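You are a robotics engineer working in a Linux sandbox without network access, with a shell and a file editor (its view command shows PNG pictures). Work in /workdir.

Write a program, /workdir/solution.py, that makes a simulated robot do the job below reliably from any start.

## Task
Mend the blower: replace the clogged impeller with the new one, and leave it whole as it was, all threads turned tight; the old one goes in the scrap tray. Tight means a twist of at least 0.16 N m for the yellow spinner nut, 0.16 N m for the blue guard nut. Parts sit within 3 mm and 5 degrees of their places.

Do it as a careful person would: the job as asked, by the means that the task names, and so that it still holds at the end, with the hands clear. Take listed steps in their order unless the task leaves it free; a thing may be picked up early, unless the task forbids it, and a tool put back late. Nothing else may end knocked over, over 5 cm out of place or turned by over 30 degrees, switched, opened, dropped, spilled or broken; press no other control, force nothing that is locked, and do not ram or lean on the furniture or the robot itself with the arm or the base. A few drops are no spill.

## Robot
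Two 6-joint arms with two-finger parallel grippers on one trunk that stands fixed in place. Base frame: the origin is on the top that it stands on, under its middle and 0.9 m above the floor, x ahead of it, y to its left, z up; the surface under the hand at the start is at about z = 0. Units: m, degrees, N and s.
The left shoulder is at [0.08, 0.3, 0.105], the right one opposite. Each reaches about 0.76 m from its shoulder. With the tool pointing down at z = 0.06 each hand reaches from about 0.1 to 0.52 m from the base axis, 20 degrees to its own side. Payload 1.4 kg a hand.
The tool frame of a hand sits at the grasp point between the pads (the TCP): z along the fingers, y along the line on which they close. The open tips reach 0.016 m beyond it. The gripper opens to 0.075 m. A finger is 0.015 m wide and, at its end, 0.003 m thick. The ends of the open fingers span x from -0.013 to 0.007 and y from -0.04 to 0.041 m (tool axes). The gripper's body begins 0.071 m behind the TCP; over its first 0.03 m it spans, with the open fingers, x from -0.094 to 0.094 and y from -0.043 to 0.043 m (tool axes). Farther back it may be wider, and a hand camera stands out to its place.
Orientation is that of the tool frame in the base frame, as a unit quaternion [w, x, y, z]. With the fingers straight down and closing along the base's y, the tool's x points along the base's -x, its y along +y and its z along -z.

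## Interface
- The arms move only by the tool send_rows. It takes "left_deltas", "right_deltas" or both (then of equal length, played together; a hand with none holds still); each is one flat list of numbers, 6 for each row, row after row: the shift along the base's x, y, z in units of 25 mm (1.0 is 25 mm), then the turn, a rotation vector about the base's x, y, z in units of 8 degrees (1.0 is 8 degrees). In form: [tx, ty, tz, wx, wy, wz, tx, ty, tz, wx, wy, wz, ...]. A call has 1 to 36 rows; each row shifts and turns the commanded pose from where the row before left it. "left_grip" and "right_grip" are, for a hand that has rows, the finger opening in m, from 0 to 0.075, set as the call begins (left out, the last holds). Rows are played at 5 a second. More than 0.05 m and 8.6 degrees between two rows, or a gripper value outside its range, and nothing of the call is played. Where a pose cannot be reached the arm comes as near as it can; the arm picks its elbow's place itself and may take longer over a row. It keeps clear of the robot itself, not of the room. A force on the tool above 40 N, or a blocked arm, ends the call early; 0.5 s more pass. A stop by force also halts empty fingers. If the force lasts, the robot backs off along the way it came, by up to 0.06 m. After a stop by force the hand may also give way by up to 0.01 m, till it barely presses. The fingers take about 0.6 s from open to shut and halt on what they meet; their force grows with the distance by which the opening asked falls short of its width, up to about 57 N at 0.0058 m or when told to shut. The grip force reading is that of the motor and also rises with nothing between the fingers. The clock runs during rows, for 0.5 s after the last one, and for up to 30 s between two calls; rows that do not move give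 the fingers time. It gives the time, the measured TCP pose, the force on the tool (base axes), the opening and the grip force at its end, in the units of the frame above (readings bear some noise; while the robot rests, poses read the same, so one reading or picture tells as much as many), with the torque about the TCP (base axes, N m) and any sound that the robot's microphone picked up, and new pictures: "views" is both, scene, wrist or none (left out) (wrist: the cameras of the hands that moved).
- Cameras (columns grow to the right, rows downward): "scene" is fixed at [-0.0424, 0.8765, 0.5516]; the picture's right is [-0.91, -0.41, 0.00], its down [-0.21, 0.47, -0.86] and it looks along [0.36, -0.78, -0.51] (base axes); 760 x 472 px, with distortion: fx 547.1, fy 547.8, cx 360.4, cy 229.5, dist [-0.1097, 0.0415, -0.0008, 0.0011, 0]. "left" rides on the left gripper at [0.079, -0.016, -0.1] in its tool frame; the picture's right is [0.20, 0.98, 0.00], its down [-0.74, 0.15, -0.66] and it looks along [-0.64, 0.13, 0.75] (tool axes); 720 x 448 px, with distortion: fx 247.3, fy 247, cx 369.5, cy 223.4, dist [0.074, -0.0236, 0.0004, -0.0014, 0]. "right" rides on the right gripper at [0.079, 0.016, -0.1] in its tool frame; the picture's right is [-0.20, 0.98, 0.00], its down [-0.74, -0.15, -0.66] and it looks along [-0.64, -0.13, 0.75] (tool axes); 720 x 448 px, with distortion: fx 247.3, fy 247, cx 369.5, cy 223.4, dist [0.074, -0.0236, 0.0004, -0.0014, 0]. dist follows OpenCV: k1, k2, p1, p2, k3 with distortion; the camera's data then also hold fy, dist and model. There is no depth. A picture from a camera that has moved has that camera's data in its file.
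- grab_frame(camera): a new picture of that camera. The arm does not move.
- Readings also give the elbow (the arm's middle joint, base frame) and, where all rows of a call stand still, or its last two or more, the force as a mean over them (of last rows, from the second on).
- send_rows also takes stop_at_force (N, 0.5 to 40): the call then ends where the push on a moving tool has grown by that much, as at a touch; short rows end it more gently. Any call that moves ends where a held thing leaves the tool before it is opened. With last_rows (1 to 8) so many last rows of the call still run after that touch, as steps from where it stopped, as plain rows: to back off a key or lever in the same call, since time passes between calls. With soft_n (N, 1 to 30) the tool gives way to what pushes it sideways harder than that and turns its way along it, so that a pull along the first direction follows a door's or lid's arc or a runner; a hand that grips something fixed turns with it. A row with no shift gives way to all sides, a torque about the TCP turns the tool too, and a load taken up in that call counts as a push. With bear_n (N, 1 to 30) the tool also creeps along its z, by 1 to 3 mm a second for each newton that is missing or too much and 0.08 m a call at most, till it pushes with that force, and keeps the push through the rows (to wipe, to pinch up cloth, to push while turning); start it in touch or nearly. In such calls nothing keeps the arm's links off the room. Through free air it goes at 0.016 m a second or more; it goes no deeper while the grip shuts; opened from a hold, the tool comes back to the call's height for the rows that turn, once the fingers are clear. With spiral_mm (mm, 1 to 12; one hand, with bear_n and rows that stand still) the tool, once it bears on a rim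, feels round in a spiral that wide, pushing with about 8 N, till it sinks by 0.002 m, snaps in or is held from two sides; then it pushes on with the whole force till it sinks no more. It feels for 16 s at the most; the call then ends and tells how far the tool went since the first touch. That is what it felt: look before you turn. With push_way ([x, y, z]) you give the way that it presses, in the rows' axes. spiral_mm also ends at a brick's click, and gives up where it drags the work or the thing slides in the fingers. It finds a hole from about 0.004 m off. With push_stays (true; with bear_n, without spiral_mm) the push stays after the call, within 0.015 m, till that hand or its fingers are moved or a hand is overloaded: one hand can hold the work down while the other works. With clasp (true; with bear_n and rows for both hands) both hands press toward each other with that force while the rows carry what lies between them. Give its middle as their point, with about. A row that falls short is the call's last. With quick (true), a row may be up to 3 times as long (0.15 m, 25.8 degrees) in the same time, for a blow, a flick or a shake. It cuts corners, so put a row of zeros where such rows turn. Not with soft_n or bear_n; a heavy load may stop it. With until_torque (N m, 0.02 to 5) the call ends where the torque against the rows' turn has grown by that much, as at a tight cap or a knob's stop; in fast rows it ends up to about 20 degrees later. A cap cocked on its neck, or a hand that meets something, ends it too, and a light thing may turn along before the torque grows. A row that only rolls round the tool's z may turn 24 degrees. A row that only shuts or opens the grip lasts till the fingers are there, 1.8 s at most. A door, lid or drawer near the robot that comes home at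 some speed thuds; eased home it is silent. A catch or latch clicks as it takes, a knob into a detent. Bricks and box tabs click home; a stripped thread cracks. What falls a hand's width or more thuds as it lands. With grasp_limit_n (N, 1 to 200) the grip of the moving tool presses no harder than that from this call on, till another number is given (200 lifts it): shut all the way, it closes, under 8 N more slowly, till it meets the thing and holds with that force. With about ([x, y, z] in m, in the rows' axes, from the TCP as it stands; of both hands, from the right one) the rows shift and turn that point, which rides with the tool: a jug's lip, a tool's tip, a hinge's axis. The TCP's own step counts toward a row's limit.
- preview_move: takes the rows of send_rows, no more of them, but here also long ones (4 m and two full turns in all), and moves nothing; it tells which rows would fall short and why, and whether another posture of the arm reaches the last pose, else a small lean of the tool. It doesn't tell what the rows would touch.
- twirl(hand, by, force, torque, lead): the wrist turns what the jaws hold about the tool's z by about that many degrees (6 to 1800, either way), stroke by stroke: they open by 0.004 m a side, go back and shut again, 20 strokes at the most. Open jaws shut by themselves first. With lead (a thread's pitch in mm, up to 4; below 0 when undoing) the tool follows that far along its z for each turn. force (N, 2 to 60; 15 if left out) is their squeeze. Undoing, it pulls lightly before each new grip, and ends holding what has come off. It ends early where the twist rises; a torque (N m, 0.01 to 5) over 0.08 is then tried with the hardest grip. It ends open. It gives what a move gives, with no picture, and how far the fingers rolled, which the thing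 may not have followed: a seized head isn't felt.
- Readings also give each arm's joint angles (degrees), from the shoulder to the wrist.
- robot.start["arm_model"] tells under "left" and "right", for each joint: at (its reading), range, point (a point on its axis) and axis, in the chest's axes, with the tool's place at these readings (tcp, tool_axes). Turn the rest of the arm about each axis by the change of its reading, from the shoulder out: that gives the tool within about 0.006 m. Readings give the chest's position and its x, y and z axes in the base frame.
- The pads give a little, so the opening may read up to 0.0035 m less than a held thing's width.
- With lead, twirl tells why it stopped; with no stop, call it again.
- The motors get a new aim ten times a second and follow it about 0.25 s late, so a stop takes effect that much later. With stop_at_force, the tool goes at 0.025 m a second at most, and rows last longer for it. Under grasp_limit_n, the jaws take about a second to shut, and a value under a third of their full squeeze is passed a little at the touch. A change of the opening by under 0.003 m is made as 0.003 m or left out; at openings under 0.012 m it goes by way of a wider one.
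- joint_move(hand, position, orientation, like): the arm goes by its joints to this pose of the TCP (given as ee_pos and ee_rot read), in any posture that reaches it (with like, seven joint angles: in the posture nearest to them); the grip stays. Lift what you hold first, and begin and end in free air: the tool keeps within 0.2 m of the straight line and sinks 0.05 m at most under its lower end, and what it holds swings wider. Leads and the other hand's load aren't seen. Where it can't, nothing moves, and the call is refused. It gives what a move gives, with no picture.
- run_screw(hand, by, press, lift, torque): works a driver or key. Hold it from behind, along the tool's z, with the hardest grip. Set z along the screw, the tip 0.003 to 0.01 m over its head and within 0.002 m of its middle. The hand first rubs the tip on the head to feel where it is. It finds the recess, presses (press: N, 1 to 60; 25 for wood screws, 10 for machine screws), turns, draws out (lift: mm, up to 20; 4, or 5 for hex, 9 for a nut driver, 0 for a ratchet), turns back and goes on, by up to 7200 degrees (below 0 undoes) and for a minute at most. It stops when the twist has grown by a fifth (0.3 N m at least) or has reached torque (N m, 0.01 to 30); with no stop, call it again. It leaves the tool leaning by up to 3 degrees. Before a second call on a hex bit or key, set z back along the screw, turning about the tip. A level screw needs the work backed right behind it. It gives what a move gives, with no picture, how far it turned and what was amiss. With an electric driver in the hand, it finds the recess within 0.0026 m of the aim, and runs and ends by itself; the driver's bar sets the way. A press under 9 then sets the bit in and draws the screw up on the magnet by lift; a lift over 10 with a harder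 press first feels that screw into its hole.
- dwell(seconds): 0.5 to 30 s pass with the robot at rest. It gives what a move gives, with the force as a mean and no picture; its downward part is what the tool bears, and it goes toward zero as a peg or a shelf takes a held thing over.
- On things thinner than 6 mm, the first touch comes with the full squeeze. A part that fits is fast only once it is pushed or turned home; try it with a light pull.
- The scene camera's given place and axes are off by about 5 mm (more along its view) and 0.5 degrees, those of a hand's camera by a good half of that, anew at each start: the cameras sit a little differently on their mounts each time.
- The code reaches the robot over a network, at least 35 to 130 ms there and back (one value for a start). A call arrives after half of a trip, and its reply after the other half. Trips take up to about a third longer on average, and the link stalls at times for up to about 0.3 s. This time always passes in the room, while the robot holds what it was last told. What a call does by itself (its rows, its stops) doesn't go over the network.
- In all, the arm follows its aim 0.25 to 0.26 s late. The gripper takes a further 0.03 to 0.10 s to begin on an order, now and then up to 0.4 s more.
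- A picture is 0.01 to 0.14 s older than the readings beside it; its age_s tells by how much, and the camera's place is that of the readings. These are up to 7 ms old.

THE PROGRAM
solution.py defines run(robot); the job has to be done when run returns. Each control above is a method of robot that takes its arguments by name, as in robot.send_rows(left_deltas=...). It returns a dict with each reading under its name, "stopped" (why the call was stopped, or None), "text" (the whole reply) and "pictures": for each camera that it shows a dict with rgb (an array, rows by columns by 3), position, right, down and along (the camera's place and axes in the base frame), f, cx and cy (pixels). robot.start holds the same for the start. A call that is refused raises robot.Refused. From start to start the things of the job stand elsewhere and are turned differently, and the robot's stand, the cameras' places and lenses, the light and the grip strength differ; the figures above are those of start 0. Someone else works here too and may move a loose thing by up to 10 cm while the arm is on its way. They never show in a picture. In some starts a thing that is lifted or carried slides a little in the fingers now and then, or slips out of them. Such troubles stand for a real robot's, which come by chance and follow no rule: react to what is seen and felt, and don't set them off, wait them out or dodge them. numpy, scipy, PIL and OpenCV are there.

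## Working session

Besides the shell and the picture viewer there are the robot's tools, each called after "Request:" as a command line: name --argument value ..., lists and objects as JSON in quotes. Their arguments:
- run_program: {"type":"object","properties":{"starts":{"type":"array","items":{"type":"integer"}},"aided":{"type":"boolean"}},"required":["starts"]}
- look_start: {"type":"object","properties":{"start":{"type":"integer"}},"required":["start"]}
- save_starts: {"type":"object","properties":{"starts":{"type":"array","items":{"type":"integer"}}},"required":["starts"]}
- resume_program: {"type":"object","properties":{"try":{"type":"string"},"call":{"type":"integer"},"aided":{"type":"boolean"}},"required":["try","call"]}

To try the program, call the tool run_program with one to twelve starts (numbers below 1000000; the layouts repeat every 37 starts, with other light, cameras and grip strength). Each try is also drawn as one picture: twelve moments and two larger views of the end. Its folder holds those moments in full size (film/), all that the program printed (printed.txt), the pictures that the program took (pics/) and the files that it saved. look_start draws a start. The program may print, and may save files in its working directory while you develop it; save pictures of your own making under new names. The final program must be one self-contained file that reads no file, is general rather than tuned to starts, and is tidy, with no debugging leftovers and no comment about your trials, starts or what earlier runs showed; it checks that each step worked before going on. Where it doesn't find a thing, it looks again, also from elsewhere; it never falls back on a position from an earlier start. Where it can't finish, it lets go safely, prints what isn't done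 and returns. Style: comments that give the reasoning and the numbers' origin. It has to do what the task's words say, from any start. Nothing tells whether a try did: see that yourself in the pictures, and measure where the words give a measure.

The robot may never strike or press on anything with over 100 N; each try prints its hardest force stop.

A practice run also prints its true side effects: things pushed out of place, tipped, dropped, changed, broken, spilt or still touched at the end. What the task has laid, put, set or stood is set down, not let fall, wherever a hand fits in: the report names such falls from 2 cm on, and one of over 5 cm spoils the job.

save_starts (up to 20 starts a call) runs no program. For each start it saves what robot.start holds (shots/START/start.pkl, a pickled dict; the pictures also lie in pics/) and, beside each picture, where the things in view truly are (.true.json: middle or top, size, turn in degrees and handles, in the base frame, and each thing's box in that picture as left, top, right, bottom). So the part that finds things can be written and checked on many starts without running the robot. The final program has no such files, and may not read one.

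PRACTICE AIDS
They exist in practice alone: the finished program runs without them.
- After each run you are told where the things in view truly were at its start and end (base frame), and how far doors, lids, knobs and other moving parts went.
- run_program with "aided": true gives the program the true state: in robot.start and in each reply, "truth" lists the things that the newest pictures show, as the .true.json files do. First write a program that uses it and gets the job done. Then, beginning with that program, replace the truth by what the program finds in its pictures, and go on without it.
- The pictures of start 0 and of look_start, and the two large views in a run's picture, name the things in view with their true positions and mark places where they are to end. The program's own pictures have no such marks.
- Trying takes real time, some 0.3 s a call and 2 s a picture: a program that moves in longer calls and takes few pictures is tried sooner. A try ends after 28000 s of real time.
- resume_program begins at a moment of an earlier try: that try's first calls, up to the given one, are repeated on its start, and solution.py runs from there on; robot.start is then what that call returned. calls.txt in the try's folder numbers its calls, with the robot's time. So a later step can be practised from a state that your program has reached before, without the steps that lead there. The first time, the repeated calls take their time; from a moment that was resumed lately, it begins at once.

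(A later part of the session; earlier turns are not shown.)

```bash
cd /workdir/dev; cat p2_parts.py
```

```text
# ---------------------------------------------------------------- the parts (measured in pictures of them)
# Each part's frame stands in the middle of its underside; the blower's has x along the two studs.

STUD = .098                         # from the shaft to each guard stud
RIM, STUD_TOP = .116, .128          # heights of the housing's rim and of the studs' tips
FLOOR, SHAFT_TOP = .049, .092       # heights of the impeller's seat and of the shaft's tip
HUB = .036                          # height of an impeller's hub
PITCH = .001                        # of all three threads, which are right-handed


def guard_model():
    parts = [ring(.087, .004, 120, wall=.004), ring(.060, .004, 96, -1, wall=.004, bright=1),
             ring(.036, .004, 32, -1, wall=.003, bright=1), ring(.039, .004, 32, wall=.003, bright=1),
             ring(.012, .024, 24, wall=.02)]
    for a, b in ((.017, .033), (.042, .057)):
        spoke = np.vstack([edge((a, -.0018, .004), (b, -.0018, .004), 4, wall=.003, bright=1),
                           edge((b, .0018, .004), (a, .0018, .004), 4, wall=.003, bright=1)])
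        parts += [placed(spoke, level(0, 0, 45 * k)) for k in range(8)]
    ear = [(.088, -.012, .004), (.110, -.012, .004), (.110, .012, .004), (.088, .012, .004)]
    ear = np.vstack([edge(p, q, 6, wall=.004) for p, q in zip(ear, ear[1:])])
    return np.vstack(parts + [ear, placed(ear, level(0, 0, 180))])


def housing_model():
    """A scroll of 20 straight pieces, the outlet's top plate and the two posts with their studs."""
    a, r = np.radians(np.linspace(100, 360, 21)), np.linspace(.0668, .086, 21)
    parts = []
    for inset, way in ((0, 1), (.0031, -1)):
        corners = np.c_[(r - inset) * np.cos(a), (r - inset) * np.sin(a), np.full(21, RIM)][::way]
        parts += [edge(p, q, 4, wall=.06, bright=way < 0) for p, q in zip(corners, corners[1:])]
    outlet = [(.086, 0, RIM), (.086, .0996, RIM), (-.0122, .0996, RIM), (-.0122, .068, RIM)]
    parts += [edge(p, q, n, wall=.06) for p, q, n in zip(outlet, outlet[1:], (20, 20, 6))]
    post = np.vstack([ring(.008, RIM - .0003, 14, wall=.06), ring(.0022, STUD_TOP, 6, wall=.012)])
    return np.vstack(parts + [placed(post, level(x, 0)) for x in (-STUD, STUD)])


GUARD, HOUSING = guard_model(), housing_model()
OUTLET = HOUSING[(HOUSING[:, 1] > .03) & (np.hypot(HOUSING[:, 0], HOUSING[:, 1]) > .094)]   # shows beside the guard
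# A nut is a grooved wheel, 12 mm thick, on a brass collar of 4 mm; its edges as seen from above and from below.
FLIP = frame((0, 0, .016), rot((0, 180, 0)))
BORE = ring(.0033, .016, 12, -1, bright=1)
COLLAR = np.vstack([ring(.0074, .016, 24, wall=.004), ring(.0074, .012, 24, wall=-.004), ring(.0029, .016, 12, -1, bright=1)])
NUT = np.vstack([ring(.0126, .016, 32, wall=.012), ring(.0126, .004, 32, wall=-.012), BORE,
                 placed(np.vstack([ring(.0126, .012, 32, wall=.012), ring(.0126, 0, 32, wall=-.012), COLLAR]), FLIP)])
IMPELLER = np.vstack([ring(.0518, .0518, 72, wall=.002), ring(.0428, .0518, 60, -1, wall=.002, bright=1),
                      ring(.0118, HUB, 24, wall=HUB, bright=1), ring(.004, HUB, 12, -1, bright=1)])
TRAY = np.vstack([placed(edge((.08, -.08, .03), (.08, .08, .03), 16), level(0, 0, 90 * k)) for k in range(4)])

# Corners of the right hand's open fingers in the tool frame: tip, knee and shoulder of the outer edge
# that faces the camera, then front tip, back tip and root of the pad.
FINGERS = np.array([[[8.4, -37.5, 14.2], [9.2, -41.8, -14.5], [10.1, -54.1, -46.8],
                     [6.9, -37.5, 17.8], [-7.4, -37.5, 17.4], [-47.3, -37.5, -35.4]],
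                    [[9.8, 38.8, 14.0], [10.6, 43.9, -16.7], [11.4, 59.6, -56.0],
                     [7.1, 37.5, 13.8], [-8.1, 37.5, 10.9], [-41.5, 37.5, -53.3]]]) / 1000
WIDE = .075


def fingers(side, width):
    closed = (WIDE - width) / 2 * np.array([[[0, 1, 0]], [[0, -1, 0]]])
    return (FINGERS + closed) * [1, 1 if side == 'right' else -1, 1]


def finger_model(side, width):
    parts = []
    for tip, knee, shoulder, front, back, root in fingers(side, width):
        out = np.array([0, np.sign(tip[1]), 0])
        parts += [edge(tip, knee, 10, out=out), edge(knee, shoulder, 16, out=out)[1:-2],
                  edge(front, back, 3, out=-out), edge(back, root, 24, out=-out)[:-3]]
    return np.vstack(parts)


def solids(M):
    """Convex bodies that cover a part; the guard's are such that the blower shows through its grille."""
    if M is not GUARD:
        return [np.vstack([M[:, :3], M[:, :3] * [1, 1, 0]])]
    flat = [np.vstack([circle(a, 0, 32)[k:k + 2], circle(b, 0, 32)[k:k + 2]]) for a, b in ((.06, .087), (.036, .039)) for k in range(32)]
    for count, a, b, half in (8, 0, .06, .0018), (2, .08, .11, .012):       # spokes and ears
        bar = [(x, y, 0) for x in (a, b) for y in (-half, half)]
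        flat += [apply(level(0, 0, 360 * k / count), bar) for k in range(count)]
    return [np.vstack([P, P + (0, 0, .004)]) for P in flat] + [np.vstack([circle(.013, z, 12) for z in (0, .024)])]


def hide_hand(pic, side, width, lens):
    for tip, knee, shoulder, front, back, root in fingers(side, width):
        inner = [[v[0], front[1], v[2]] for v in (knee, shoulder)]
        pic.hide([tip, front, back, knee, inner[0], (back + root) / 2], lens)
        pic.hide([knee, shoulder, shoulder - [0, 0, .03], *inner, (back + root) / 2, root], lens)
    pic.clear[int(pic.project(np.array([.011, 0, -.06]), lens)[1]):] = 0       # the gripper's body


# ---------------------------------------------------------------- finding things in a picture

CELL = .003
GRID = np.stack(np.meshgrid(np.arange(-.18, .78, CELL), np.arange(-.9, .9, CELL)), -1)     # all within reach


def cell(p):
    return tuple(np.clip(np.round((p[:2] - GRID[0, 0]) / CELL), 0, np.array(GRID.shape[1::-1]) - 1).astype(int).tolist())


def from_above(pic, T, image, z):
    """`image` laid out on GRID at the height z, and which cells are in sight and not too aslant."""
    u = pic.project(np.dstack([GRID, np.full(GRID.shape[:2], z)]), T).astype(np.float32)
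    steep = np.linalg.norm(GRID - T[:2, 3], axis=2) < 2 * (T[2, 3] - z)
    return cv2.remap(image, u[..., 0], u[..., 1], cv2.INTER_LINEAR), pic.shows(u) & steep


def best_cells(scores, yaws, count):
    """(x, y, yaw, score) of the highest peaks that lie apart."""
    best, found = np.max(scores, 0), []
    for _ in range(count):
        i, j = np.unravel_index(best.argmax(), best.shape)
        found.append((*GRID[i, j], yaws[np.argmax([s[i, j] for s in scores])], best[i, j]))
        cv2.circle(best, (int(j), int(i)), 7, -1e6, -1)
    return found


def shape_matches(pic, T, M, z, yaws):
    """Places at which the picture's edges run the way the model's do, on the model's main level."""
    height = np.median(M[:, 2])
    M = M[np.abs(M[:, 2] - height) < .006]
    view, seen = from_above(pic, T, np.sqrt(cv2.GaussianBlur(pic.smooth, (0, 0), 1) + 10), z + height)
    gx, gy = cv2.Sobel(view, -1, 1, 0), cv2.Sobel(view, -1, 0, 1)
    a, b, power = [cv2.GaussianBlur(v.sum(2), (0, 0), .8) for v in (gx * gx - gy * gy, 2 * gx * gy, gx * gx + gy * gy)]
    weight = (seen / (power + 3)).astype(np.float32)        # 3: about what the counter's speckles give
    half, scores = int(np.abs(M[:, :2]).max() * 1.5 / CELL), []
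    for yaw in yaws:
        m = placed(M, level(0, 0, yaw))
        kernels = np.zeros((2, 2 * half + 1, 2 * half + 1), np.float32)
        j, i = (np.round(m[:, :2] / CELL).astype(int) + half).T
        np.add.at(kernels, (0, i, j), m[:, 3] ** 2 - m[:, 4] ** 2)
        np.add.at(kernels, (1, i, j), 2 * m[:, 3] * m[:, 4])
        scores.append((cv2.filter2D(a * weight, -1, kernels[0]) + cv2.filter2D(b * weight, -1, kernels[1])) / len(m))
    return [c[:3] for c in best_cells(scores, yaws, 3) if c[3] > .1]


def tint(pic, colour):
    """How much of the colour each pixel has, from 0 to 1, after taking out the light's cast."""
    grey = np.median(pic.smooth[::4, ::4] / (pic.smooth[::4, ::4].mean(2, keepdims=True) + 1), (0, 1))
    r, g, b = np.moveaxis(pic.smooth / np.clip(grey, .85, 1.15).astype(np.float32), 2, 0)
    excess = {'blue': b - r, 'brown': r - b, 'yellow': g - b - np.abs(r - g), 'red': r - g - np.abs(g - b)}[colour]
    return np.clip((excess / (np.maximum(r, b) + 20) - .12) / .2, 0, 1)


def tray_match(pic, T):
    """(x, y, yaw, score) of the square that is most nearly filled with red while a band round it is not.

    What is out of sight counts neither way, so a tray that is partly hidden is still placed rightly.
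    """
    view, seen = from_above(pic, T, tint(pic, 'red'), .025)
    x, y = np.meshgrid(*[np.arange(-46, 47) * CELL] * 2)
    yaws, scores = np.arange(0, 90, 10), []
    for yaw in np.radians(yaws):
        size = np.maximum(np.abs(x * np.cos(yaw) + y * np.sin(yaw)), np.abs(y * np.cos(yaw) - x * np.sin(yaw)))
        inside, band = np.float32(size < .08), np.float32((size >= .08) & (size < .1))
        scores.append((cv2.filter2D((2 * view - 1) * seen, -1, inside) - cv2.filter2D(view * seen, -1, band)) / inside.sum())
    return best_cells(scores, yaws, 1)[0]


def nut_matches(pic, T, colour, z):
    """The middles of patches of the colour that would have the size of a nut at the height z."""
    mask = cv2.morphologyEx(np.uint8(tint(pic, colour) > .5), cv2.MORPH_OPEN, np.ones((3, 3)))
    found = []
    for contour in cv2.findContours(mask, cv2.RETR_EXTERNAL, cv2.CHAIN_APPROX_SIMPLE)[0]:
        patch = cv2.moments(cv2.convexHull(contour))
        if patch['m00'] > 60:
            p = pic.on_plane([patch['m10'] / patch['m00'], patch['m01'] / patch['m00']], T, z)[0]
            wheel = np.vstack([p + circle(.0126, dz, 16) for dz in (-.006, .006)])
            size = patch['m00'] / (cv2.contourArea(cv2.convexHull(np.float32(pic.project(wheel, T)))) + 1)
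            if .45 < size < 1.9:        # on its side it may look smaller or larger
                found.append((abs(size - 1), *p[:2]))
    return [(x, y, 0.) for _, x, y in sorted(found)[:4]]


def nut_likeness(pic, T, colour):
    """A function that tells, from 0 to 1, how well a nut in a given pose explains the picture.

    A nut is too small and plain for its edges to tell how it lies. Instead it is drawn: its outline should
    cover the patch of colour, and within it wall, face, collar and bore should each be of one shade.
    """
    patch, shades = tint(pic, colour), np.log(pic.smooth + 15)
    rims = np.array([circle(r, z, 20) for r, z in ((.0126, .004), (.0126, .016), (.0074, 0), (.0074, .004), (.003, 0), (.003, .016))])

    def likeness(place):
        u = pic.project(apply(place, rims), T)
        if not pic.shows(u[:2].mean((0, 1))):
            return 0.
        (x0, y0), (x1, y1) = np.clip([u.min((0, 1)) - 5, u.max((0, 1)) + 6], 0, patch.shape[::-1]).astype(int)
        drawn, up = np.zeros((y1 - y0, x1 - x0), np.uint8), apply(inv(place), T[:3, 3])[2]
        layers = [(u[2:4], 3, True), (u[:2], 1, True), (u[1], 2, up > .016), (u[5], 4, up > .016),
                  (u[0], 2, up < .004), (u[2:4], 3, up < .004), (u[4], 4, up < 0)]
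        for corners, label, shows in layers:
            if shows:
                cv2.fillConvexPoly(drawn, cv2.convexHull(np.int32((corners.reshape(-1, 2) - (x0, y0)) * 16)), label, shift=4)
        clear = pic.clear[y0:y1, x0:x1] > 0
        label, tinted, shade = drawn[clear], patch[y0:y1, x0:x1][clear], shades[y0:y1, x0:x1][clear]
        wheel, plastic = (label == 1) | (label == 2), label < 3
        cover = tinted[wheel].sum() / (np.maximum(tinted, wheel)[plastic].sum() + 1)
        left = sum(shade[label == k].var(0).sum() * (label == k).sum() for k in np.unique(label[label > 0]))
        return cover * (1 - .7 * left / (shade[label > 0].var(0).sum() * (label > 0).sum() + 1e-6))

    return likeness


def nut_lies(upright, T):
    """The ways in which a nut may lie where the camera T would see an upright one. It lies aslant only on something."""
    floor, sight = upright[2, 3], apply(upright, (0, 0, .01)) - T[:3, 3]
    ways = [(0, .01, 360), (90, .013, 20), (180, .006, 360)] + [(35, .013, 45), (145, .012, 45)] * bool(floor)
    for lean, height, step in ways:     # height: of the wheel's middle
        middle = T[:3, 3] + sight * (floor + height - T[2, 3]) / sight[2]
        for yaw in range(0, 360, step):
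            yield frame(middle, rot((0, 0, yaw)) @ rot((0, lean, 0))) @ frame((0, 0, -.01))


def climb(score, place):
    """The best pose near `place`, found by ever smaller level shifts and turns; and its score."""
    best, steps = score(place), np.diag([.0015, .0015, 0, 0, 0, 8])[[0, 1, 5]]
    for size in 1, 1, .5, .5, .25:
        for d in np.vstack([steps, -steps]) * size:
            value = score(nudge(place, d))
            if value > best:
                best, place = value, nudge(place, d)
    return place, best


def bare_counter(pic, T):
    """Cells seen to be bare, and cells seen at all. The counter is evenly speckled; things are smooth or edged."""
    light = np.log(pic.rgb.astype(np.float32).mean(2) + 15)
    grain = np.abs(cv2.GaussianBlur(light, (0, 0), .9) - cv2.GaussianBlur(light, (0, 0), 2.2))
    grain = cv2.medianBlur(np.clip(grain * 4000, 0, 255).astype(np.uint8), 11)
    view, seen = from_above(pic, T, np.float32((grain > 30) & (grain < 200)), 0.)
    return seen & (cv2.GaussianBlur(view, (0, 0), 1.5) > .7), seen
```

```bash
cd /workdir/dev; cat p3_arm.py
```

```text
# ---------------------------------------------------------------- the arms

GRIP = frame((0, 0, .008))      # the middle of the pads' ends, in the tool frame; all poses here are of this point
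JOINTS = [0, 1, 3, 4, 5, 6]     # the third of the seven listed joints is a dummy
TRAVEL = .20                    # with the grip at this height, what it holds clears the blower by 0.03 m


class Setback(Exception):
    """A step went wrong in a way that a fresh start at it may mend."""


class Chain:
    """The arm as its motors believe it to be."""

    def __init__(self, model, chest):
        self.home, self.limits = np.array(model['at'])[JOINTS], np.array(model['range'])[JOINTS]
        self.points = np.array(model['point'])[JOINTS] + chest
        self.axes = np.array(model['axis'])[JOINTS]
        self.axes /= np.linalg.norm(self.axes, axis=1)[:, None]
        self.tool = frame(np.add(model['tcp'], chest), Rotation.from_matrix(np.array(model['tool_axes']).T).as_matrix())

    def fk(self, q, with_jacobian=False):
        R, t, P, A = np.eye(3), np.zeros(3), [], []
        for point, axis, angle in zip(self.points, self.axes, q - self.home):
            P.append(R @ point + t)
            A.append(R @ axis)
            R = R @ rot(axis * angle)
            t = P[-1] - R @ point
        T = frame(t, R) @ self.tool
        return (T, np.vstack([np.cross(A, T[:3, 3] - P).T, np.transpose(A)])) if with_jacobian else T

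    def bearing(self, p):
        return np.degrees(np.arctan2(p[1] - self.points[0, 1], p[0] - self.points[0, 0]))

    def ik(self, T, q=None):
        if q is None:       # elbow up, hand down
            az = self.bearing(T[:3, 3])
            q = np.array([az * self.axes[0, 2], 15, 90, 75, 90, wrap(heading(T) - az) * self.axes[5, 2]])
        for _ in range(25):
            now, J = self.fk(q, True)
            e = gap(T, now)
            e[3:] = np.radians(e[3:])
            if np.abs(e).max() < 2e-5:
                return q
            dq = np.degrees(np.linalg.solve(J.T @ J + 1e-6 * np.eye(6), J.T @ e))
            q = q + dq * min(1, 20 / np.abs(dq).max())
        return None


class Arm:
    """One arm, moved in true coordinates.

    The readings come from the motors, whose zeros are off by degrees. `errors` holds the six joint
    offsets, a shift of the whole arm and the camera's slip on its mount; Survey learns them.
    """
    PRIOR = np.array([.8, .8, 1.8, 3.5, 1.5, 1.7] + [.0035] * 3 + [.0025] * 3 + [.3] * 3)

    def __init__(self, robot, side):
        self.robot, self.side = robot, side
        self.chain = Chain(robot.start['arm_model'][side], np.array(robot.start['chest position']))
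        self.foot = self.chain.points[0, :2]
        self.errors = np.zeros(15)
        self.bias = np.zeros(6)         # what the command needs beyond the aim to overcome sag and friction
        self.load = self.span = None    # the part in the fingers, and their opening round it
        self.gripped = self.held = None     # its frame in that of the grip: as it was taken, and as last seen
        self.mount = None
        self.note(robot.start)
        self.mount = inv(self.tcp) @ Picture(robot.start['pictures'][side]).T
        self.note(robot.start)
        self.sent, self.aim = self.tcp, self.q

    def note(self, reply):
        r = {k[len(self.side) + 1:]: v for k, v in reply.items() if k.startswith(self.side + '_')}
        self.reply, self.picture = reply, None
        self.tcp = frame(r['ee_pos'], Rotation.from_quat(np.roll(r['ee_rot'], -1)).as_matrix())
        self.width, self.squeeze = r['gripper_width'], r['gripper_force']
        self.force, self.moment = np.array(r.get('mean force', r['wrist_force'])), np.array(r['moment'])
        if self.mount is not None and self.side in reply.get('pictures', {}):
            self.picture = Picture(reply['pictures'][self.side])
            self.tcp = self.picture.T @ inv(self.mount)     # the camera's axes come with more digits
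        coarse = np.array(r['joint angles'])[JOINTS]
        fine = self.chain.ik(self.tcp, coarse)
        self.q = coarse if fine is None else fine

    def shift(self, errors):
        # The offsets leave the hand's place nearly right in the starting posture and grow from there.
        return errors[6:9] + self.chain.tool[:3, 3] - self.chain.fk(self.chain.home + errors[:6])[:3, 3]

    def true_tool(self, q, errors):
        return frame(self.shift(errors)) @ self.chain.fk(q + errors[:6])

    def lens(self, errors=None):
        """The camera in the tool frame."""
        return nudge(self.mount, (self.errors if errors is None else errors)[9:])

    def camera(self, errors=None):
        errors = self.errors if errors is None else errors
        return self.true_tool(self.q, errors) @ self.lens(errors)

    def pose(self, q=None):
        return self.true_tool(self.q if q is None else q, self.errors) @ GRIP

    def angles(self, T, near=None):
        """Motor angles that would put the grip truly at T, and how far each is from its limits."""
        offsets = self.errors[:6]
        q = self.chain.ik(frame(-self.shift(self.errors)) @ T @ inv(GRIP), None if near is None else near + offsets)
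        if q is None:
            return None, None
        both = np.array([q - offsets, q])       # the limits bind the reading, the hard stops the true joint
        return q - offsets, np.minimum(both - self.chain.limits[:, 0], self.chain.limits[:, 1] - both).min(0)

    def solve(self, T, margin=3., near=None):
        """Motor angles for T, or None. A nearly straight elbow is weak and inexact."""
        q, room = self.angles(T, near)
        return q if q is not None and room.min() > margin and q[2] > 35 else None

    def eased(self, T, margin=4.):
        """T tipped outward, or rolled back, by as little as brings it within reach: the wrist bends by 88 degrees at most."""
        for _ in range(50):
            if self.solve(T, margin) is not None:
                return T
            q, room = self.angles(T)
            if q is not None and room[5] <= margin:
                T = min((T @ level(0, 0, a) for a in (-2.5, 2.5)), key=lambda T: abs(self.angles(T, q)[0][5]))
            else:
                az = np.radians(self.chain.bearing(T[:3, 3]) if q is None else q[0] * self.chain.axes[0, 2])
                T = nudge(T, [0, 0, 0, 2.5 * np.sin(az), -2.5 * np.cos(az), 0])
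        raise Setback('a place is out of reach')

    def facing(self, p, turn=0., lean=0.):
        """A downward pose at p, turned by `turn` from the arm's own plane."""
        return self.eased(downward(p, self.chain.bearing(p) + turn, lean))

    def over(self, place):
        """The point at travel height that is nearest to `place` and easy to reach."""
        out = place[:2, 3] - self.foot
        return np.r_[self.foot + out * np.clip(norm(out), .2, .42) / norm(out), TRAVEL]

    def send(self, angles, grip=None, wait=0, still=0, look=False, **options):
        """Plays one row for each set of motor angles, with `wait` rows at rest before and `still` after."""
        rows = [np.zeros(6)] * wait
        for q in angles:
            T = self.chain.fk(np.clip(q + self.bias, *(self.chain.limits + [.7, -.7]).T))
            rows.append(gap(T, self.sent) / ([.025] * 3 + [8.] * 3))
            self.sent, self.aim = T, q
        rows += [np.zeros(6)] * still
        for start in range(0, len(rows), 36):
            args = {self.side + '_deltas': np.ravel(rows[start:start + 36]).tolist(), **options}
            if grip is not None:
                args[self.side + '_grip'] = float(grip)
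            if look and start + 36 >= len(rows):
                args['views'] = 'wrist'
            self.note(self.robot.send_rows(**args))
            cut = bool(self.reply['stopped']) or 'out of reach' in self.reply['text']
            if cut or 'bear_n' in options:       # the robot goes on from where the hand now is
                self.sent, self.aim = self.tcp, self.q - self.bias
            if self.load and self.width < self.span - .008:
                lost, self.load = self.load, None
                lost.lose()
                raise Setback(f'the {lost.name} left the fingers')
            if cut:
                return False
        return True

    def steps(self, way, step, turn):
        """Angles along way(0..1), eased at both ends, in rows of at most `step` m and `turn` degrees."""
        n = 1
        while True:
            t = np.arange(1, n + 1) / n
            qs = [way(s) for s in t - .5 * np.sin(2 * np.pi * t) / (2 * np.pi)]
            if any(q is None for q in qs):
                raise Setback('a pose on the way is out of reach')
            Ts = [self.sent] + [self.chain.fk(q + self.bias) for q in qs]
            d = np.array([gap(b, a) for a, b in zip(Ts, Ts[1:])])
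            size = np.c_[np.linalg.norm(d[:, :3], axis=1) / step, np.linalg.norm(d[:, 3:], axis=1) / turn]
            if size.max() <= 1:
                return qs
            if n > 150:
                raise Setback('the way has a jump')
            n = max(n + 1, int(n * min(size.max(), 4)))

    def catch_up(self):
        """Takes what was last commanded as the aim, so that a way can begin there without a jump."""
        q = self.chain.ik(self.sent, self.aim + self.bias)
        self.aim = self.aim if q is None else q - self.bias

    def line(self, T, step=.03, turn=7.5, **options):
        self.catch_up()
        T0 = self.pose(self.aim)
        d = gap(T, T0)
        return self.send(self.steps(lambda s: self.solve(nudge(T0, d * s), -3., self.aim), step, turn), **options)

    def swing(self, T, step=.045, turn=8., **options):
        """Goes to T evenly in every joint."""
        self.bias = np.zeros(6)
        self.catch_up()
        q0, q1 = self.aim, self.solve(T, 0.)
        if q1 is None:
            raise Setback('a pose is out of reach')
        return self.send(self.steps(lambda s: q0 + (q1 - q0) * s, step, turn), **options)

    def raised(self, T):
        return self.eased(lifted(T, max(0., TRAVEL - T[2, 3])))

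    def travel(self, T, grip=None, **options):
        """Goes to T over the top of things."""
        here = self.pose()
        legs = [(self.line, T)]
        if norm(T[:2, 3] - here[:2, 3]) > .02 or abs(wrap(heading(T) - heading(here))) > 20:
            legs = [(self.line, self.raised(here))] * bool(here[2, 3] < TRAVEL - .015)
            legs += [(self.swing, self.raised(T)), (self.line, T)] if T[2, 3] < TRAVEL - .03 else [(self.swing, T)]
        for move, goal in legs:
            if not move(goal, step=.04, **(dict(options, grip=grip) if goal is T else {})):
                raise Setback('the way was blocked')

    def miss(self):
        d = gap(self.pose(self.aim), self.pose())
        return norm(d[:3]), norm(d[3:])

    def settle(self, within=.001, tries=3, **options):
        """In free air: adds what the soft joints fall short by to the command until the hand is there.

        The hand comes to rest with a scatter of about 0.7 mm, so a small miss is made up only in part.
        """
        for _ in range(tries):
            metres, degrees = self.miss()
            if metres < within and degrees < 700 * within:
                break
            self.bias = np.clip(self.bias + (.9 if metres > .002 else .6) * (self.aim - self.q), -2.5, 2.5)
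            self.send([self.aim], **options)

    def look(self, past_load=True):
        """The picture from where the hand is, with the hand and, if so wished, what it holds blanked out."""
        if self.picture is None:
            self.send([], still=1, look=True)
        self.picture.clear[:] = 1
        hide_hand(self.picture, self.side, self.width, self.lens())
        for body in solids(self.load.model) if self.load and past_load else []:
            self.picture.hide(apply(GRIP @ self.held, body), self.lens())
        return self.picture


class Survey:
    """Kalman filter over both arms' errors and the places (x, y, yaw, z) of the blower and of one loose part."""
    BLOWER, LOOSE = np.arange(30, 34), np.arange(34, 38)
    PLAY = spread(.0005, .15)       # play in the joints, which differs from picture to picture
    STEPS = np.array([.01] * 6 + [1e-5] * 6 + [.01] * 3 + [1e-5, 1e-5, .01, 1e-5])

    def __init__(self, arms):
        self.x = np.zeros(38)
        self.P = np.diag(np.r_[Arm.PRIOR, Arm.PRIOR, np.zeros(8)] ** 2)
        self.own = {arm.side: np.arange(15) + 15 * i for i, arm in enumerate(arms)}
        self.arms = arms

    def expect(self, slot, place, metres, degrees, height=0.):
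        self.x[slot] = *place[:2, 3], heading(place), place[2, 3]
        self.P[slot, :] = self.P[:, slot] = 0
        self.loosen(slot, metres, degrees, height)

    def loosen(self, slot, metres, degrees, height=0.):
        self.P[slot, slot] += np.square([metres, metres, degrees, height])

    def where(self, slot):
        return level(*self.x[slot])

    def predict(self, arm, slot):
        """The view as a function of the state, the part of the state that it needs, and its value and spread."""
        i = np.r_[self.own[arm.side], slot]

        def view(x):
            return inv(level(*x[15:])) @ arm.camera(x[:15])

        T, J = jacobian(view, self.x[i], self.STEPS)
        return view, i, T, J @ self.P[np.ix_(i, i)] @ J.T + self.PLAY

    def absorb(self, view, i, T, H, noise):
        """Takes in that a picture showed view(x[i]) to be T, with the information H."""
        x0, P = self.x[i], self.P[np.ix_(i, i)]
        x = x0
        for _ in range(3):
            Tx, J = jacobian(view, x, self.STEPS[:len(i)])
            W = np.linalg.inv(J @ P @ J.T + noise)
            step = self.P[:, i] @ J.T @ W @ (gap(T, Tx) + J @ (x - x0))
            x = x0 + step[i]
        C = self.P[:, i] @ J.T
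        P = self.P - C @ (W - W @ np.linalg.solve(W + H, W)) @ C.T
        self.P = (P + P.T) / 2      # round-off in its symmetry would grow with every update
        self.x = self.x + step
        for arm in self.arms:
            arm.errors = self.x[self.own[arm.side]]

    def observe(self, arm, model, slot, search=0, start=None):
        """Fits the model in the arm's picture; returns the camera's pose in the model's frame, or None."""
        pic, joints = arm.look(), self.own[arm.side][:6]
        self.P[joints, joints] += .03 ** 2      # sag makes the offsets drift with the posture
        view, i, T0, S = self.predict(arm, slot)
        T, H, share, met = fit_view(pic, model, T0, S, search, start)
        d = gap(T, T0)
        self.last = share, met, d @ np.linalg.solve(S, d), d
        if share < .5 or met < min(30, len(model) / 8) or d @ np.linalg.solve(S, d) > 60:
            return None
        self.absorb(view, i, T, H, self.PLAY)
        return T

    def observe_fingers(self, arm):
        """The camera sits up to 5 mm off its given place; the fingers in its picture tell where."""
        pic, i, noise = arm.look(), self.own[arm.side], spread(.0005, .1)
        pic.clear[:] = 1
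        T0, J = jacobian(arm.lens, self.x[i], self.STEPS[:15])
        T, H, share, met = fit_view(pic, finger_model(arm.side, arm.width), T0, J @ self.P[np.ix_(i, i)] @ J.T + noise, 20)
        self.last = share, met, 0, gap(T, T0)
        if share > .72:
            self.absorb(arm.lens, i, T, H, noise)
        return share > .72
```

```bash
cd /workdir/dev; sed -n 1,430p p4_job.py
```

```text
# ---------------------------------------------------------------- the job

class Thing:
    def __init__(self, name, model, footprint, colour=None, symmetry=0):
        self.name, self.model, self.colour = name, model, colour
        self.footprint = np.array(footprint)    # discs (x, y, radius) that it covers
        self.symmetry = symmetry                # the least turn that leaves it looking the same; 0 if round
        self.place = None
        self.fitted = False                     # it is on the blower
        self.astray = False                     # it fell, and may lie anywhere and any way up


class Part(Thing):
    """A thing with a seat on the blower. It is gripped on its axis, `height` above its underside."""

    def __init__(self, seat, entry, height, width, *thing, **looks):
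        super().__init__(*thing, **looks)
        self.seat, self.height, self.width = seat, height, width
        self.entry = entry          # height of its underside where it meets the stud or shaft
        self.rise = 0.              # how far a nut stands above its seat, or would if it fell on its thread

    def lose(self):
        self.astray, self.fitted, self.place = True, False, None


def hand_points():
    """The hand's underside in the grip's frame: body, camera, wrist, and the fingers' slanted backs."""
    x, y = np.meshgrid(np.linspace(-.094, .1, 20), np.linspace(-.045, .045, 10))
    camera = [np.linspace((.1, -.03, z), (.1, .03, z), 5) for z in (-.1, -.125)]
    wrist = [circle(.045, z, 20) for z in np.arange(-.1, -.24, -.02)]
    backs = [np.linspace((-.03, side, -.02), (-.06, side, -.052), 5) for side in (-.024, .024)]
    return np.vstack([np.c_[x.ravel(), y.ravel(), np.full(x.size, -.079)], *camera, *wrist, *backs])


HAND = hand_points()
OPEN = .042         # leaves 8 mm beside a nut, knob or hub, and still fits into the impeller
TIPS = apply(inv(GRIP), fingers('right', OPEN)[:, :5].reshape(-1, 3))
TRAY_FLOOR = .004
THREAD = .006       # a nut comes off after six turns
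TWIST = .4          # N m as read: the 0.16 asked for, twice over, and 0.05 for the wrist's friction
ROLL = 38           # the most that the hand can lean with its fingers on the counter
# Later tries at a stud go round it, in case the pictures mislead: first along the camera's view, where they are least sure.
OFFSETS = [(0, 0), (0, 0), (.0013, 0), (-.0013, 0), (0, .001), (0, -.001)]


def grasp(part, lean):
    """The grip in the part's frame."""
    return downward((0, 0, part.height), 0, lean)


def levelled(place, z):
    return level(*place[:2, 3], heading(place), z)


class Job:
    def __init__(self, robot):
        self.arms = [Arm(robot, 'left'), Arm(robot, 'right')]
        self.failures = Setback, robot.Refused
        self.survey = Survey(self.arms)
        self.bare = np.zeros(GRID.shape[:2], bool)
        # Closed, the blower looks much the same from either end, so at first both ends are taken to have the outlet.
        self.blower = Thing('blower', np.vstack([HOUSING, placed(HOUSING, level(0, 0, 180))]),
                            [(0, 0, .115), (.05, .06, .06), (-.05, -.06, .06)], symmetry=360)
        self.tray = Thing('scrap tray', TRAY, [(0, 0, .1)])
        nut, wheel = (.0135, .024), (.030, .024)
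        self.blue = [Part(level(x, 0, 0, .1205), STUD_TOP, *nut, 'blue nut', NUT, [(0, 0, .013)], 'blue') for x in (-STUD, STUD)]
        self.yellow = Part(level(0, 0, 0, FLOOR + HUB), SHAFT_TOP, *nut, 'yellow nut', NUT, [(0, 0, .013)], 'yellow')
        self.guard = Part(level(0, 0, 0, RIM), STUD_TOP, .017, .026, 'guard', GUARD,
                          [(0, 0, .087), (-STUD, 0, .014), (STUD, 0, .014)], symmetry=180)
        self.old = Part(level(0, 0, 0, FLOOR), SHAFT_TOP, *wheel, 'clogged impeller', IMPELLER, [(0, 0, .052)], 'brown')
        self.new = Part(level(0, 0, 0, FLOOR), SHAFT_TOP, *wheel, 'new impeller', IMPELLER, [(0, 0, .052)])
        self.parts = [*self.blue, self.guard, self.yellow, self.old, self.new]
        for part in self.parts:
            part.fitted = part is not self.new
        self.guard_spot = None      # kept free for the guard, which needs most room
        self.guard_yaw = None       # the way round that it came off
        self.setbacks = 0           # in the present step
        self.anchor = None          # where the blower stood when the work on a nut began

    # ------------------------------------------------------------ seeing

    def seat(self, part):
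        return self.survey.where(Survey.BLOWER) @ lifted(part.seat, part.rise)

    def place(self, thing):
        return self.seat(thing) if thing.fitted else thing.place

    def model(self, thing):
        if thing is not self.blower:
            return thing.model
        closed = self.guard.fitted
        shown = [p for p in self.parts if p.fitted and (p.seat[2, 3] >= RIM) == closed]
        model = np.vstack([OUTLET if closed else HOUSING] + [placed(p.model, lifted(p.seat, p.rise)) for p in shown])
        return model[model[:, 2] > FLOOR + HUB + .001]      # a nut hides the hub

    def guesses(self, thing, z):
        """Rough places for a thing that stands at the height z."""
        pic, eye = self.arm.look(), self.arm.camera()
        if thing.model is NUT:
            found = nut_matches(pic, eye, thing.colour, z + .01)
        else:
            found = shape_matches(pic, eye, self.model(thing), z, np.arange(0, thing.symmetry + 1, 30))
        return [level(x, y, yaw, z) for x, y, yaw in found]

    def spot(self, thing):
        """Where in the present picture the thing stands, if it is there at all, and how well it shows."""
        arm, survey, model = self.arm, self.survey, self.model(thing)
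        pic, eye = arm.look(), arm.camera()
        if thing is self.tray:
            *place, score = tray_match(pic, eye)
            return (level(*place), score) if score > .2 else (None, 0)
        best = None, 0
        for guess in self.guesses(thing, 0.):
            survey.expect(Survey.LOOSE, guess, .01, 8 * bool(thing.symmetry), .003)
            *_, T, S = survey.predict(arm, Survey.LOOSE)
            T, _, share, met = fit_view(pic, model, T, S, 30 if thing.symmetry else 8)
            for _ in range(2 * bool(thing.symmetry)):       # the rings have given its middle; now try every turn
                T, _, share, met = fit_view(pic, model, best_turn(pic, model, T, thing.symmetry), spread(.005, 2), 26 * (share < .5))
            if share > .6 and met > max(best[1], len(model) / 8) and self.is_it(thing, eye @ inv(T)):
                best = eye @ inv(T), met
                if share > .75:
                    break
        return best

    def spot_astray(self, part):
        """The pose of a part that fell: on the counter or in or on the blower, a nut any way up."""
        pic, eye, fits = self.arm.look(), self.arm.camera(), []
        guesses = [guess for z in (0., FLOOR, FLOOR + HUB, RIM + .004) for guess in self.guesses(part, z)
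                   if not z or norm(gap(guess, self.blower.place)[:2]) < .125]
        if part.model is NUT:
            likeness = nut_likeness(pic, eye, part.colour)
            lies = [lie for guess in guesses for lie in nut_lies(guess, eye)]
            for lie in sorted(lies, key=likeness)[-8:]:
                place, score = climb(likeness, lie)
                if score > .3:      # a true fit gives 0.4 to 0.8; few things lie aslant
                    fits.append((score - .06 * abs(np.sin(np.radians(2 * tilt(place)))), place))
        else:
            for guess in guesses:
                place = fit_pose(pic, part.model, guess, eye, [.006, .006, .015], [10, 10, 5], 30)[0]
                if part.symmetry:
                    place = eye @ inv(best_turn(pic, part.model, inv(place) @ eye, part.symmetry))
                place, share, met = fit_pose(pic, part.model, place, eye, .002, 3)
                if share > .5 and met * share > len(part.model) / 14:
                    fits.append((met * share, place))
        return max((fit for fit in fits if self.is_it(part, fit[1])), key=lambda fit: fit[0], default=(0, None))[1]

    def is_it(self, thing, place):
        """Tells a part from its twin: impellers by their colour, blue nuts by where the other one is."""
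        if thing.model is IMPELLER:
            pic = self.arm.look()
            u = pic.project(apply(place, circle(.047, .052, 40)), self.arm.camera())
            u = u[pic.shows(u)].astype(int)
            return len(u) > 0 and (np.median(tint(pic, 'brown')[u[:, 1], u[:, 0]]) > .5) == (thing.colour == 'brown')
        twins = [self.place(p) for p in self.blue if p is not thing and thing in self.blue]
        middle = apply(place, (0, 0, .01))
        return all(twin is None or aside(apply(twin, (0, 0, .01)), middle, self.arm.camera()) > .02 for twin in twins)

    def watch(self, thing, afresh=False):
        """Updates a thing's place from the present picture; False if it isn't in it."""
        arm, survey, thing = self.arm, self.survey, self.blower if thing.fitted else thing
        slot = Survey.BLOWER if thing is self.blower else Survey.LOOSE
        # Away from the blower the arm's sag falsifies heights by some millimetres. A large part shows by how
        # much; a nut is too small for that and keeps the height that was felt when it was set down.
        height = 0. if thing is self.blower else .0005 if thing.model is NUT else .003
        if thing is self.tray or thing.astray:
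            place = self.spot_astray(thing) if thing.astray else self.spot(thing)[0]
            thing.place = thing.place if place is None else place
            return place is not None
        if thing.place is not None and not afresh:
            if thing is self.blower:
                survey.loosen(slot, .001, .4)       # it stands loose and shifts under the work
            else:
                survey.expect(slot, thing.place, .005, 3, height)
            if survey.observe(arm, self.model(thing), slot, 20) is not None:
                thing.place = survey.where(slot)
                return True
        place, _ = self.spot(thing)
        if place is None:
            return False
        survey.expect(slot, levelled(place, 0. if thing.place is None else thing.place[2, 3]), .03, 4, height)
        if survey.observe(arm, self.model(thing), slot, start=inv(place) @ arm.camera()) is None:
            if thing is self.blower and thing.place is not None:
                survey.expect(slot, thing.place, .003, 1)
            return False
        thing.place = survey.where(slot)
        return True

    def lookouts(self, arm):
        """Poses that between them show all that the arm can reach: bearing and turn, both counted outward."""
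        out = np.sign(arm.foot[1])
        for bearing, turn in (-20, -70), (10, 80), (65, 80), (70, -80), (-55, -35), (-20, 70), (-55, -90), (115, -80):
            p = apply(level(*arm.foot, out * bearing), (.28, 0, TRAVEL))
            yield arm.facing(p, out * turn)

    def rest(self, arm):
        arm.travel(arm.facing(apply(level(*arm.foot, 75 * np.sign(arm.foot[1])), (.26, 0, TRAVEL))))

    def use(self, arm):
        if arm is not self.arm:
            self.rest(self.arm)
            self.arm = arm

    def search(self, thing):
        """Looks for a thing: round the hand, round the blower, then from all round, with the other arm as well."""
        first = self.arm
        near = [first.pose()] + [self.blower.place] * (self.blower.place is not None)
        views = [(first, first.facing(first.over(T), turn)) for T in near for turn in (0, 80, -80)]
        views += [(arm, T) for arm in sorted(self.arms, key=lambda a: a is not first) for T in self.lookouts(arm)]
        for arm, T in views:
            self.use(arm)
            arm.travel(T, grip=None if arm.load else OPEN, still=1, look=True)
            if self.watch(thing):
                return self.use(first)
        self.use(first)
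        raise Setback(f'the {thing.name} is nowhere to be seen')

    def see_held(self):
        """Measures how the part lies in the fingers; it may have slid since the last look."""
        arm = self.arm
        pic, model, eye = arm.look(past_load=False), arm.load.model, inv(GRIP) @ arm.lens()
        # The pads fix it across their faces. Along them it is known as well as the aim was, unless its
        # weight has made it slide down or pivot.
        held, share, met = fit_pose(pic, model, arm.gripped, eye, [.002, .0006, .002], [.8, 1.5, 1])
        for search in (10, 30) if share < .62 else ():
            slid, *fit = fit_pose(pic, model, arm.gripped, eye, [.002, .0006, .005], [.8, 6, 1], search)
            if fit[0] > .62 and fit[1] > 1.25 * met:
                arm.gripped, held, (share, met) = slid, slid, fit
        self.survey.last = share, met, 0, gap(held, arm.held)
        if share > .55:
            arm.held = held

    def is_seated(self, part, place):
        """Whether a part that is seen at `place` is on its shaft or studs."""
        seat = self.seat(part)
        off, askew = gap(place, seat)[:3], abs(wrap(heading(place) - heading(seat), 180)) * bool(part.symmetry)
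        if part.model is NUT:       # its distance from the camera is only roughly known
            return tilt(place) < 8 and abs(off[2]) < .012 and aside(seat[:3, 3], place[:3, 3], self.arm.camera()) < .005
        return max(tilt(place), askew) < 8 and norm(off[:2]) < .004 and abs(off[2]) < .005

    def is_scrapped(self, part):
        """Whether it is the old impeller and stands in the tray, which has 0.025 m to spare on each side of it."""
        if part is not self.old or part.place is None:
            return False
        return np.abs((inv(self.tray.place) @ part.place)[:2, 3]).max() < .035 and part.place[2, 3] < .015

    # ------------------------------------------------------------ planning

    def things(self, but=None):
        return [t for t in [self.blower, self.tray, *self.parts] if t is not but and self.place(t) is not None]

    def room(self, P, but):
        """How near the points P come to any known thing or to the robot, all taken as solid down to the counter."""
        tops = [apply(self.place(t), t.model[:, :3]) for t in self.things(but)]
        tops = np.vstack(tops + [circle(.05, .2, 30) + [*foot, 0] for foot in (*[a.foot for a in self.arms], (0, 0))])
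        return np.hypot(cdist(P[:, :2], tops[:, :2]), (P[:, 2:] - tops[:, 2]).clip(0)).min()

    def can(self, T, headroom=.02):
        """Whether the hand can be at T, and above it, without touching anything."""
        arm, P = self.arm, apply(T, HAND)
        return (arm.solve(T, 4.) is not None and arm.solve(lifted(T, headroom)) is not None
                and P[:, 2].min() > .011 and self.room(P, arm.load) > .012)

    def yaws(self, place, hold, headroom=.02):
        """The yaws, handiest first, at which the hand can hold a part at `place`; `hold` is the grip in its frame."""
        ahead = self.arm.chain.bearing(place[:3, 3]) - heading(hold)
        for turn in 0, 20, -20, 40, -40, 60, -60, 80, -80, 100, -100:
            if self.can(turned(place, ahead + turn) @ hold, headroom):
                yield ahead + turn

    def leans(self, part, *places):
        """The leans at which the part can be held at each of the places, which come with the headroom needed."""
        for lean in range(5, 41, 5):
            if all(next(self.yaws(place, grasp(part, lean), headroom), None) is not None for place, headroom in places):
                yield lean

    def sweep(self, nut, hold):
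        """The yaws between which the hand can swing round a nut, up to the end of its thread."""
        place = self.survey.where(Survey.BLOWER) @ lifted(nut.seat, .01)
        ahead, ends = self.arm.chain.bearing(place[:3, 3]) - heading(hold), []
        for way in -6, 6:
            yaw, q = ahead, self.arm.solve(turned(place, ahead) @ hold, 4.)
            while q is not None and abs(yaw - ahead) < 130:
                q = self.arm.solve(turned(place, yaw + way) @ hold, 4., q)
                yaw += way * (q is not None)
            ends.append(yaw)
        return ends

    def nut_lean(self, nut):
        """The least lean that gives long strokes; far from the shoulder an upright hand has none."""
        return max(range(0, 26, 5), key=lambda lean: min(np.ptp(self.sweep(nut, grasp(nut, lean - 3))), 190) - .5 * lean)

    def free_spots(self, part, *holds):
        """Places on the bare counter at which a part can be held in each of these ways, the handiest first."""
        free = self.bare.astype(np.uint8)
        taken = [(t.footprint, self.place(t)) for t in self.things(part)]
        if self.guard_spot is not None and self.guard.fitted and part is not self.guard:
            taken.append((self.guard.footprint, self.guard_spot))
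        for discs, place in taken:
            for x, y, r in discs:
                cv2.circle(free, cell(apply(place, (x, y, 0))), int(r / CELL) + 2, 0, -1)
        room = cv2.distanceTransform(free, cv2.DIST_L2, 5) * CELL
        spare = room - part.footprint[0, 2] - (.025 if part.model is NUT else 0)        # room for the fingers
        reach = np.linalg.norm(GRID - self.arm.foot, axis=2)
        cost = np.linalg.norm(GRID - self.blower.place[:2, 3], axis=2) + 2 * np.abs(reach - .3) - 20 * spare.clip(None, .015)
        cost = np.where((spare > -.004) & (reach > .2) & (reach < .45), cost, np.inf)[::3, ::3]
        for i in np.argsort(cost, axis=None)[:min(300, np.isfinite(cost).sum())]:
            spot = level(*GRID[::3, ::3].reshape(-1, 2)[i])
            for place in (turned(spot, yaw) for yaw in self.yaws(spot, holds[0])):
                if (all(room[cell(apply(place, (x, y, 0)))[::-1]] > r - .004 for x, y, r in part.footprint[1:])
                        and all(self.can(place @ hold) for hold in holds[1:])):
                    yield place
                    break

    # ------------------------------------------------------------ handling

    def approach(self, part, choose):
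        """Brings the open fingers round a part, by sight. choose(place) gives the pose to grip it in."""
        arm = self.arm
        for _ in range(5):
            if self.place(part) is None:
                self.search(part)
            for height in .06, .022:        # the last look is late, as the part may be moved meanwhile
                before = self.place(part)
                arm.travel(arm.eased(lifted(choose(before), height)), grip=OPEN, still=1, look=True)
                if not self.watch(part):
                    self.search(part)
                    break
                now = self.place(part)
                if norm(gap(now, before)[:3]) > .012 or now[:3, 2] @ before[:3, 2] < .9:
                    break
            else:
                T = choose(now)
                if norm(gap(T, arm.pose())[3:]) > 15:
                    arm.travel(arm.eased(lifted(T, .04)))
                if not arm.line(T, step=.012):
                    raise Setback(f'the fingers met something on the way to the {part.name}')
                arm.settle()
                return
        raise Setback(f'the {part.name} could not be approached')

    def holding(self, part):
        """Notes that the shut fingers have the part."""
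        arm, place = self.arm, self.place(part)
        held = inv(arm.pose()) @ (place if part.symmetry or part.astray else turned(place, heading(arm.pose())))
        if abs(arm.width - (.015 if abs(held[1, 2]) > .7 else part.width)) > .005:      # 0.015: a nut by its faces
            part.lose()
            arm.send([], grip=OPEN, still=1)
            raise Setback(f'the fingers missed the {part.name}')
        held[1, 3] -= apply(held, (0, 0, .008))[1]      # the fingers centre it
        arm.load, arm.span, arm.gripped, arm.held = part, arm.width, held, held

    def pick(self, part, choose):
        self.approach(part, choose)
        self.arm.send([], grip=0., still=1)
        self.holding(part)
        self.lift(part)

    def take(self, part, lean, suits=lambda T: True):
        """Picks a part up at the given lean, unless the hand has it already."""
        def choose(place):
            for yaw in self.yaws(place, grasp(part, lean)) if lean is not None else []:
                if suits(turned(place, yaw) @ grasp(part, lean)):
                    return turned(place, yaw) @ grasp(part, lean)
            part.astray = not part.fitted       # so it will be moved to a better place first
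            raise Setback(f'there is no way to grip the {part.name}')

        if self.arm.load is not part:
            self.pick(part, choose)

    def lift(self, part):
        """Draws the gripped part straight up until it is clear of the studs or the shaft."""
        arm = self.arm
        T, up = arm.pose(arm.aim), .025
        if self.place(part)[2, 3] > FLOOR / 2:
            for z in np.arange(.01, part.entry - part.seat[2, 3] + .01, .01):
                arm.line(arm.eased(lifted(T, z), 0.), step=.006, still=1)
                if arm.force[2] < -10:      # the blower weighs about 13 N and would come along
                    arm.line(T)
                    self.let_go()
                    raise Setback(f'the {part.name} does not come off')
            up = max(STUD_TOP + .008 - self.place(part)[2, 3], .02)
        part.fitted, part.place = False, None
        arm.line(arm.eased(lifted(T, up)), step=.015, still=1, look=True)
        self.see_held()

    def lower(self, bottom, step=.0015):
        """Lowers the held part, plumb, until it meets something or its origin is at `bottom`; True if it met."""
        arm = self.arm
        T, drift = arm.pose(arm.aim), np.zeros(6)
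        while (arm.pose() @ arm.held)[2, 3] > bottom:
            T, before = lifted(T, -step), arm.pose()[2, 3]
            if not arm.line(nudge(T, drift), still=1):
                return True
            # Joint friction alone reads as up to some 5 N, but then the hand still follows.
            stalled = before - arm.pose()[2, 3] < .6 * step
            if arm.force[2] > (6.5 if stalled else 10) or arm.pose()[2, 3] - T[2, 3] > .008:
                return True
            drift = np.clip(drift + .4 * gap(T, arm.pose()) * [1, 1, 0, 1, 1, 1], *np.outer([-1, 1], [.002] * 3 + [1.] * 3))
        return False

    def let_go(self):
        """Takes the pressure off, opens and rises out of the way."""
        arm = self.arm
        arm.load = None
        arm.catch_up()
        T = arm.pose(arm.aim)
        T[2, 3] = arm.pose()[2, 3]
        arm.line(T)
        arm.send([], grip=OPEN, still=1)
        arm.line(arm.eased(lifted(T, .02), 0.), step=.015)
        arm.line(arm.eased(lifted(T, .06)), still=1, look=True)

    def put_down(self, part, place, floor=0.):
        """Sets the held part down at `place`, on a surface at the height `floor`."""
        arm = self.arm
        arm.line(arm.eased(lifted(place, .01) @ inv(arm.held)), step=.015)
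        met = self.lower(place[2, 3] - .015, .002)
        reached = arm.pose() @ arm.held
        if not met or apply(reached, np.vstack(solids(part.model)))[:, 2].min() > floor + .009:
            self.bare[np.linalg.norm(GRID - place[:2, 3], axis=2) < .02] = False
            raise Setback(f'the {part.name} did not come to rest where it should')
        part.place = reached if part.astray else levelled(reached, reached[2, 3] + .0005)      # the joints give a little
        self.let_go()

    def free_spot(self, part, *holds):
        """Brings the held part over a free place and makes sure that nothing has been put there."""
        arm = self.arm
```

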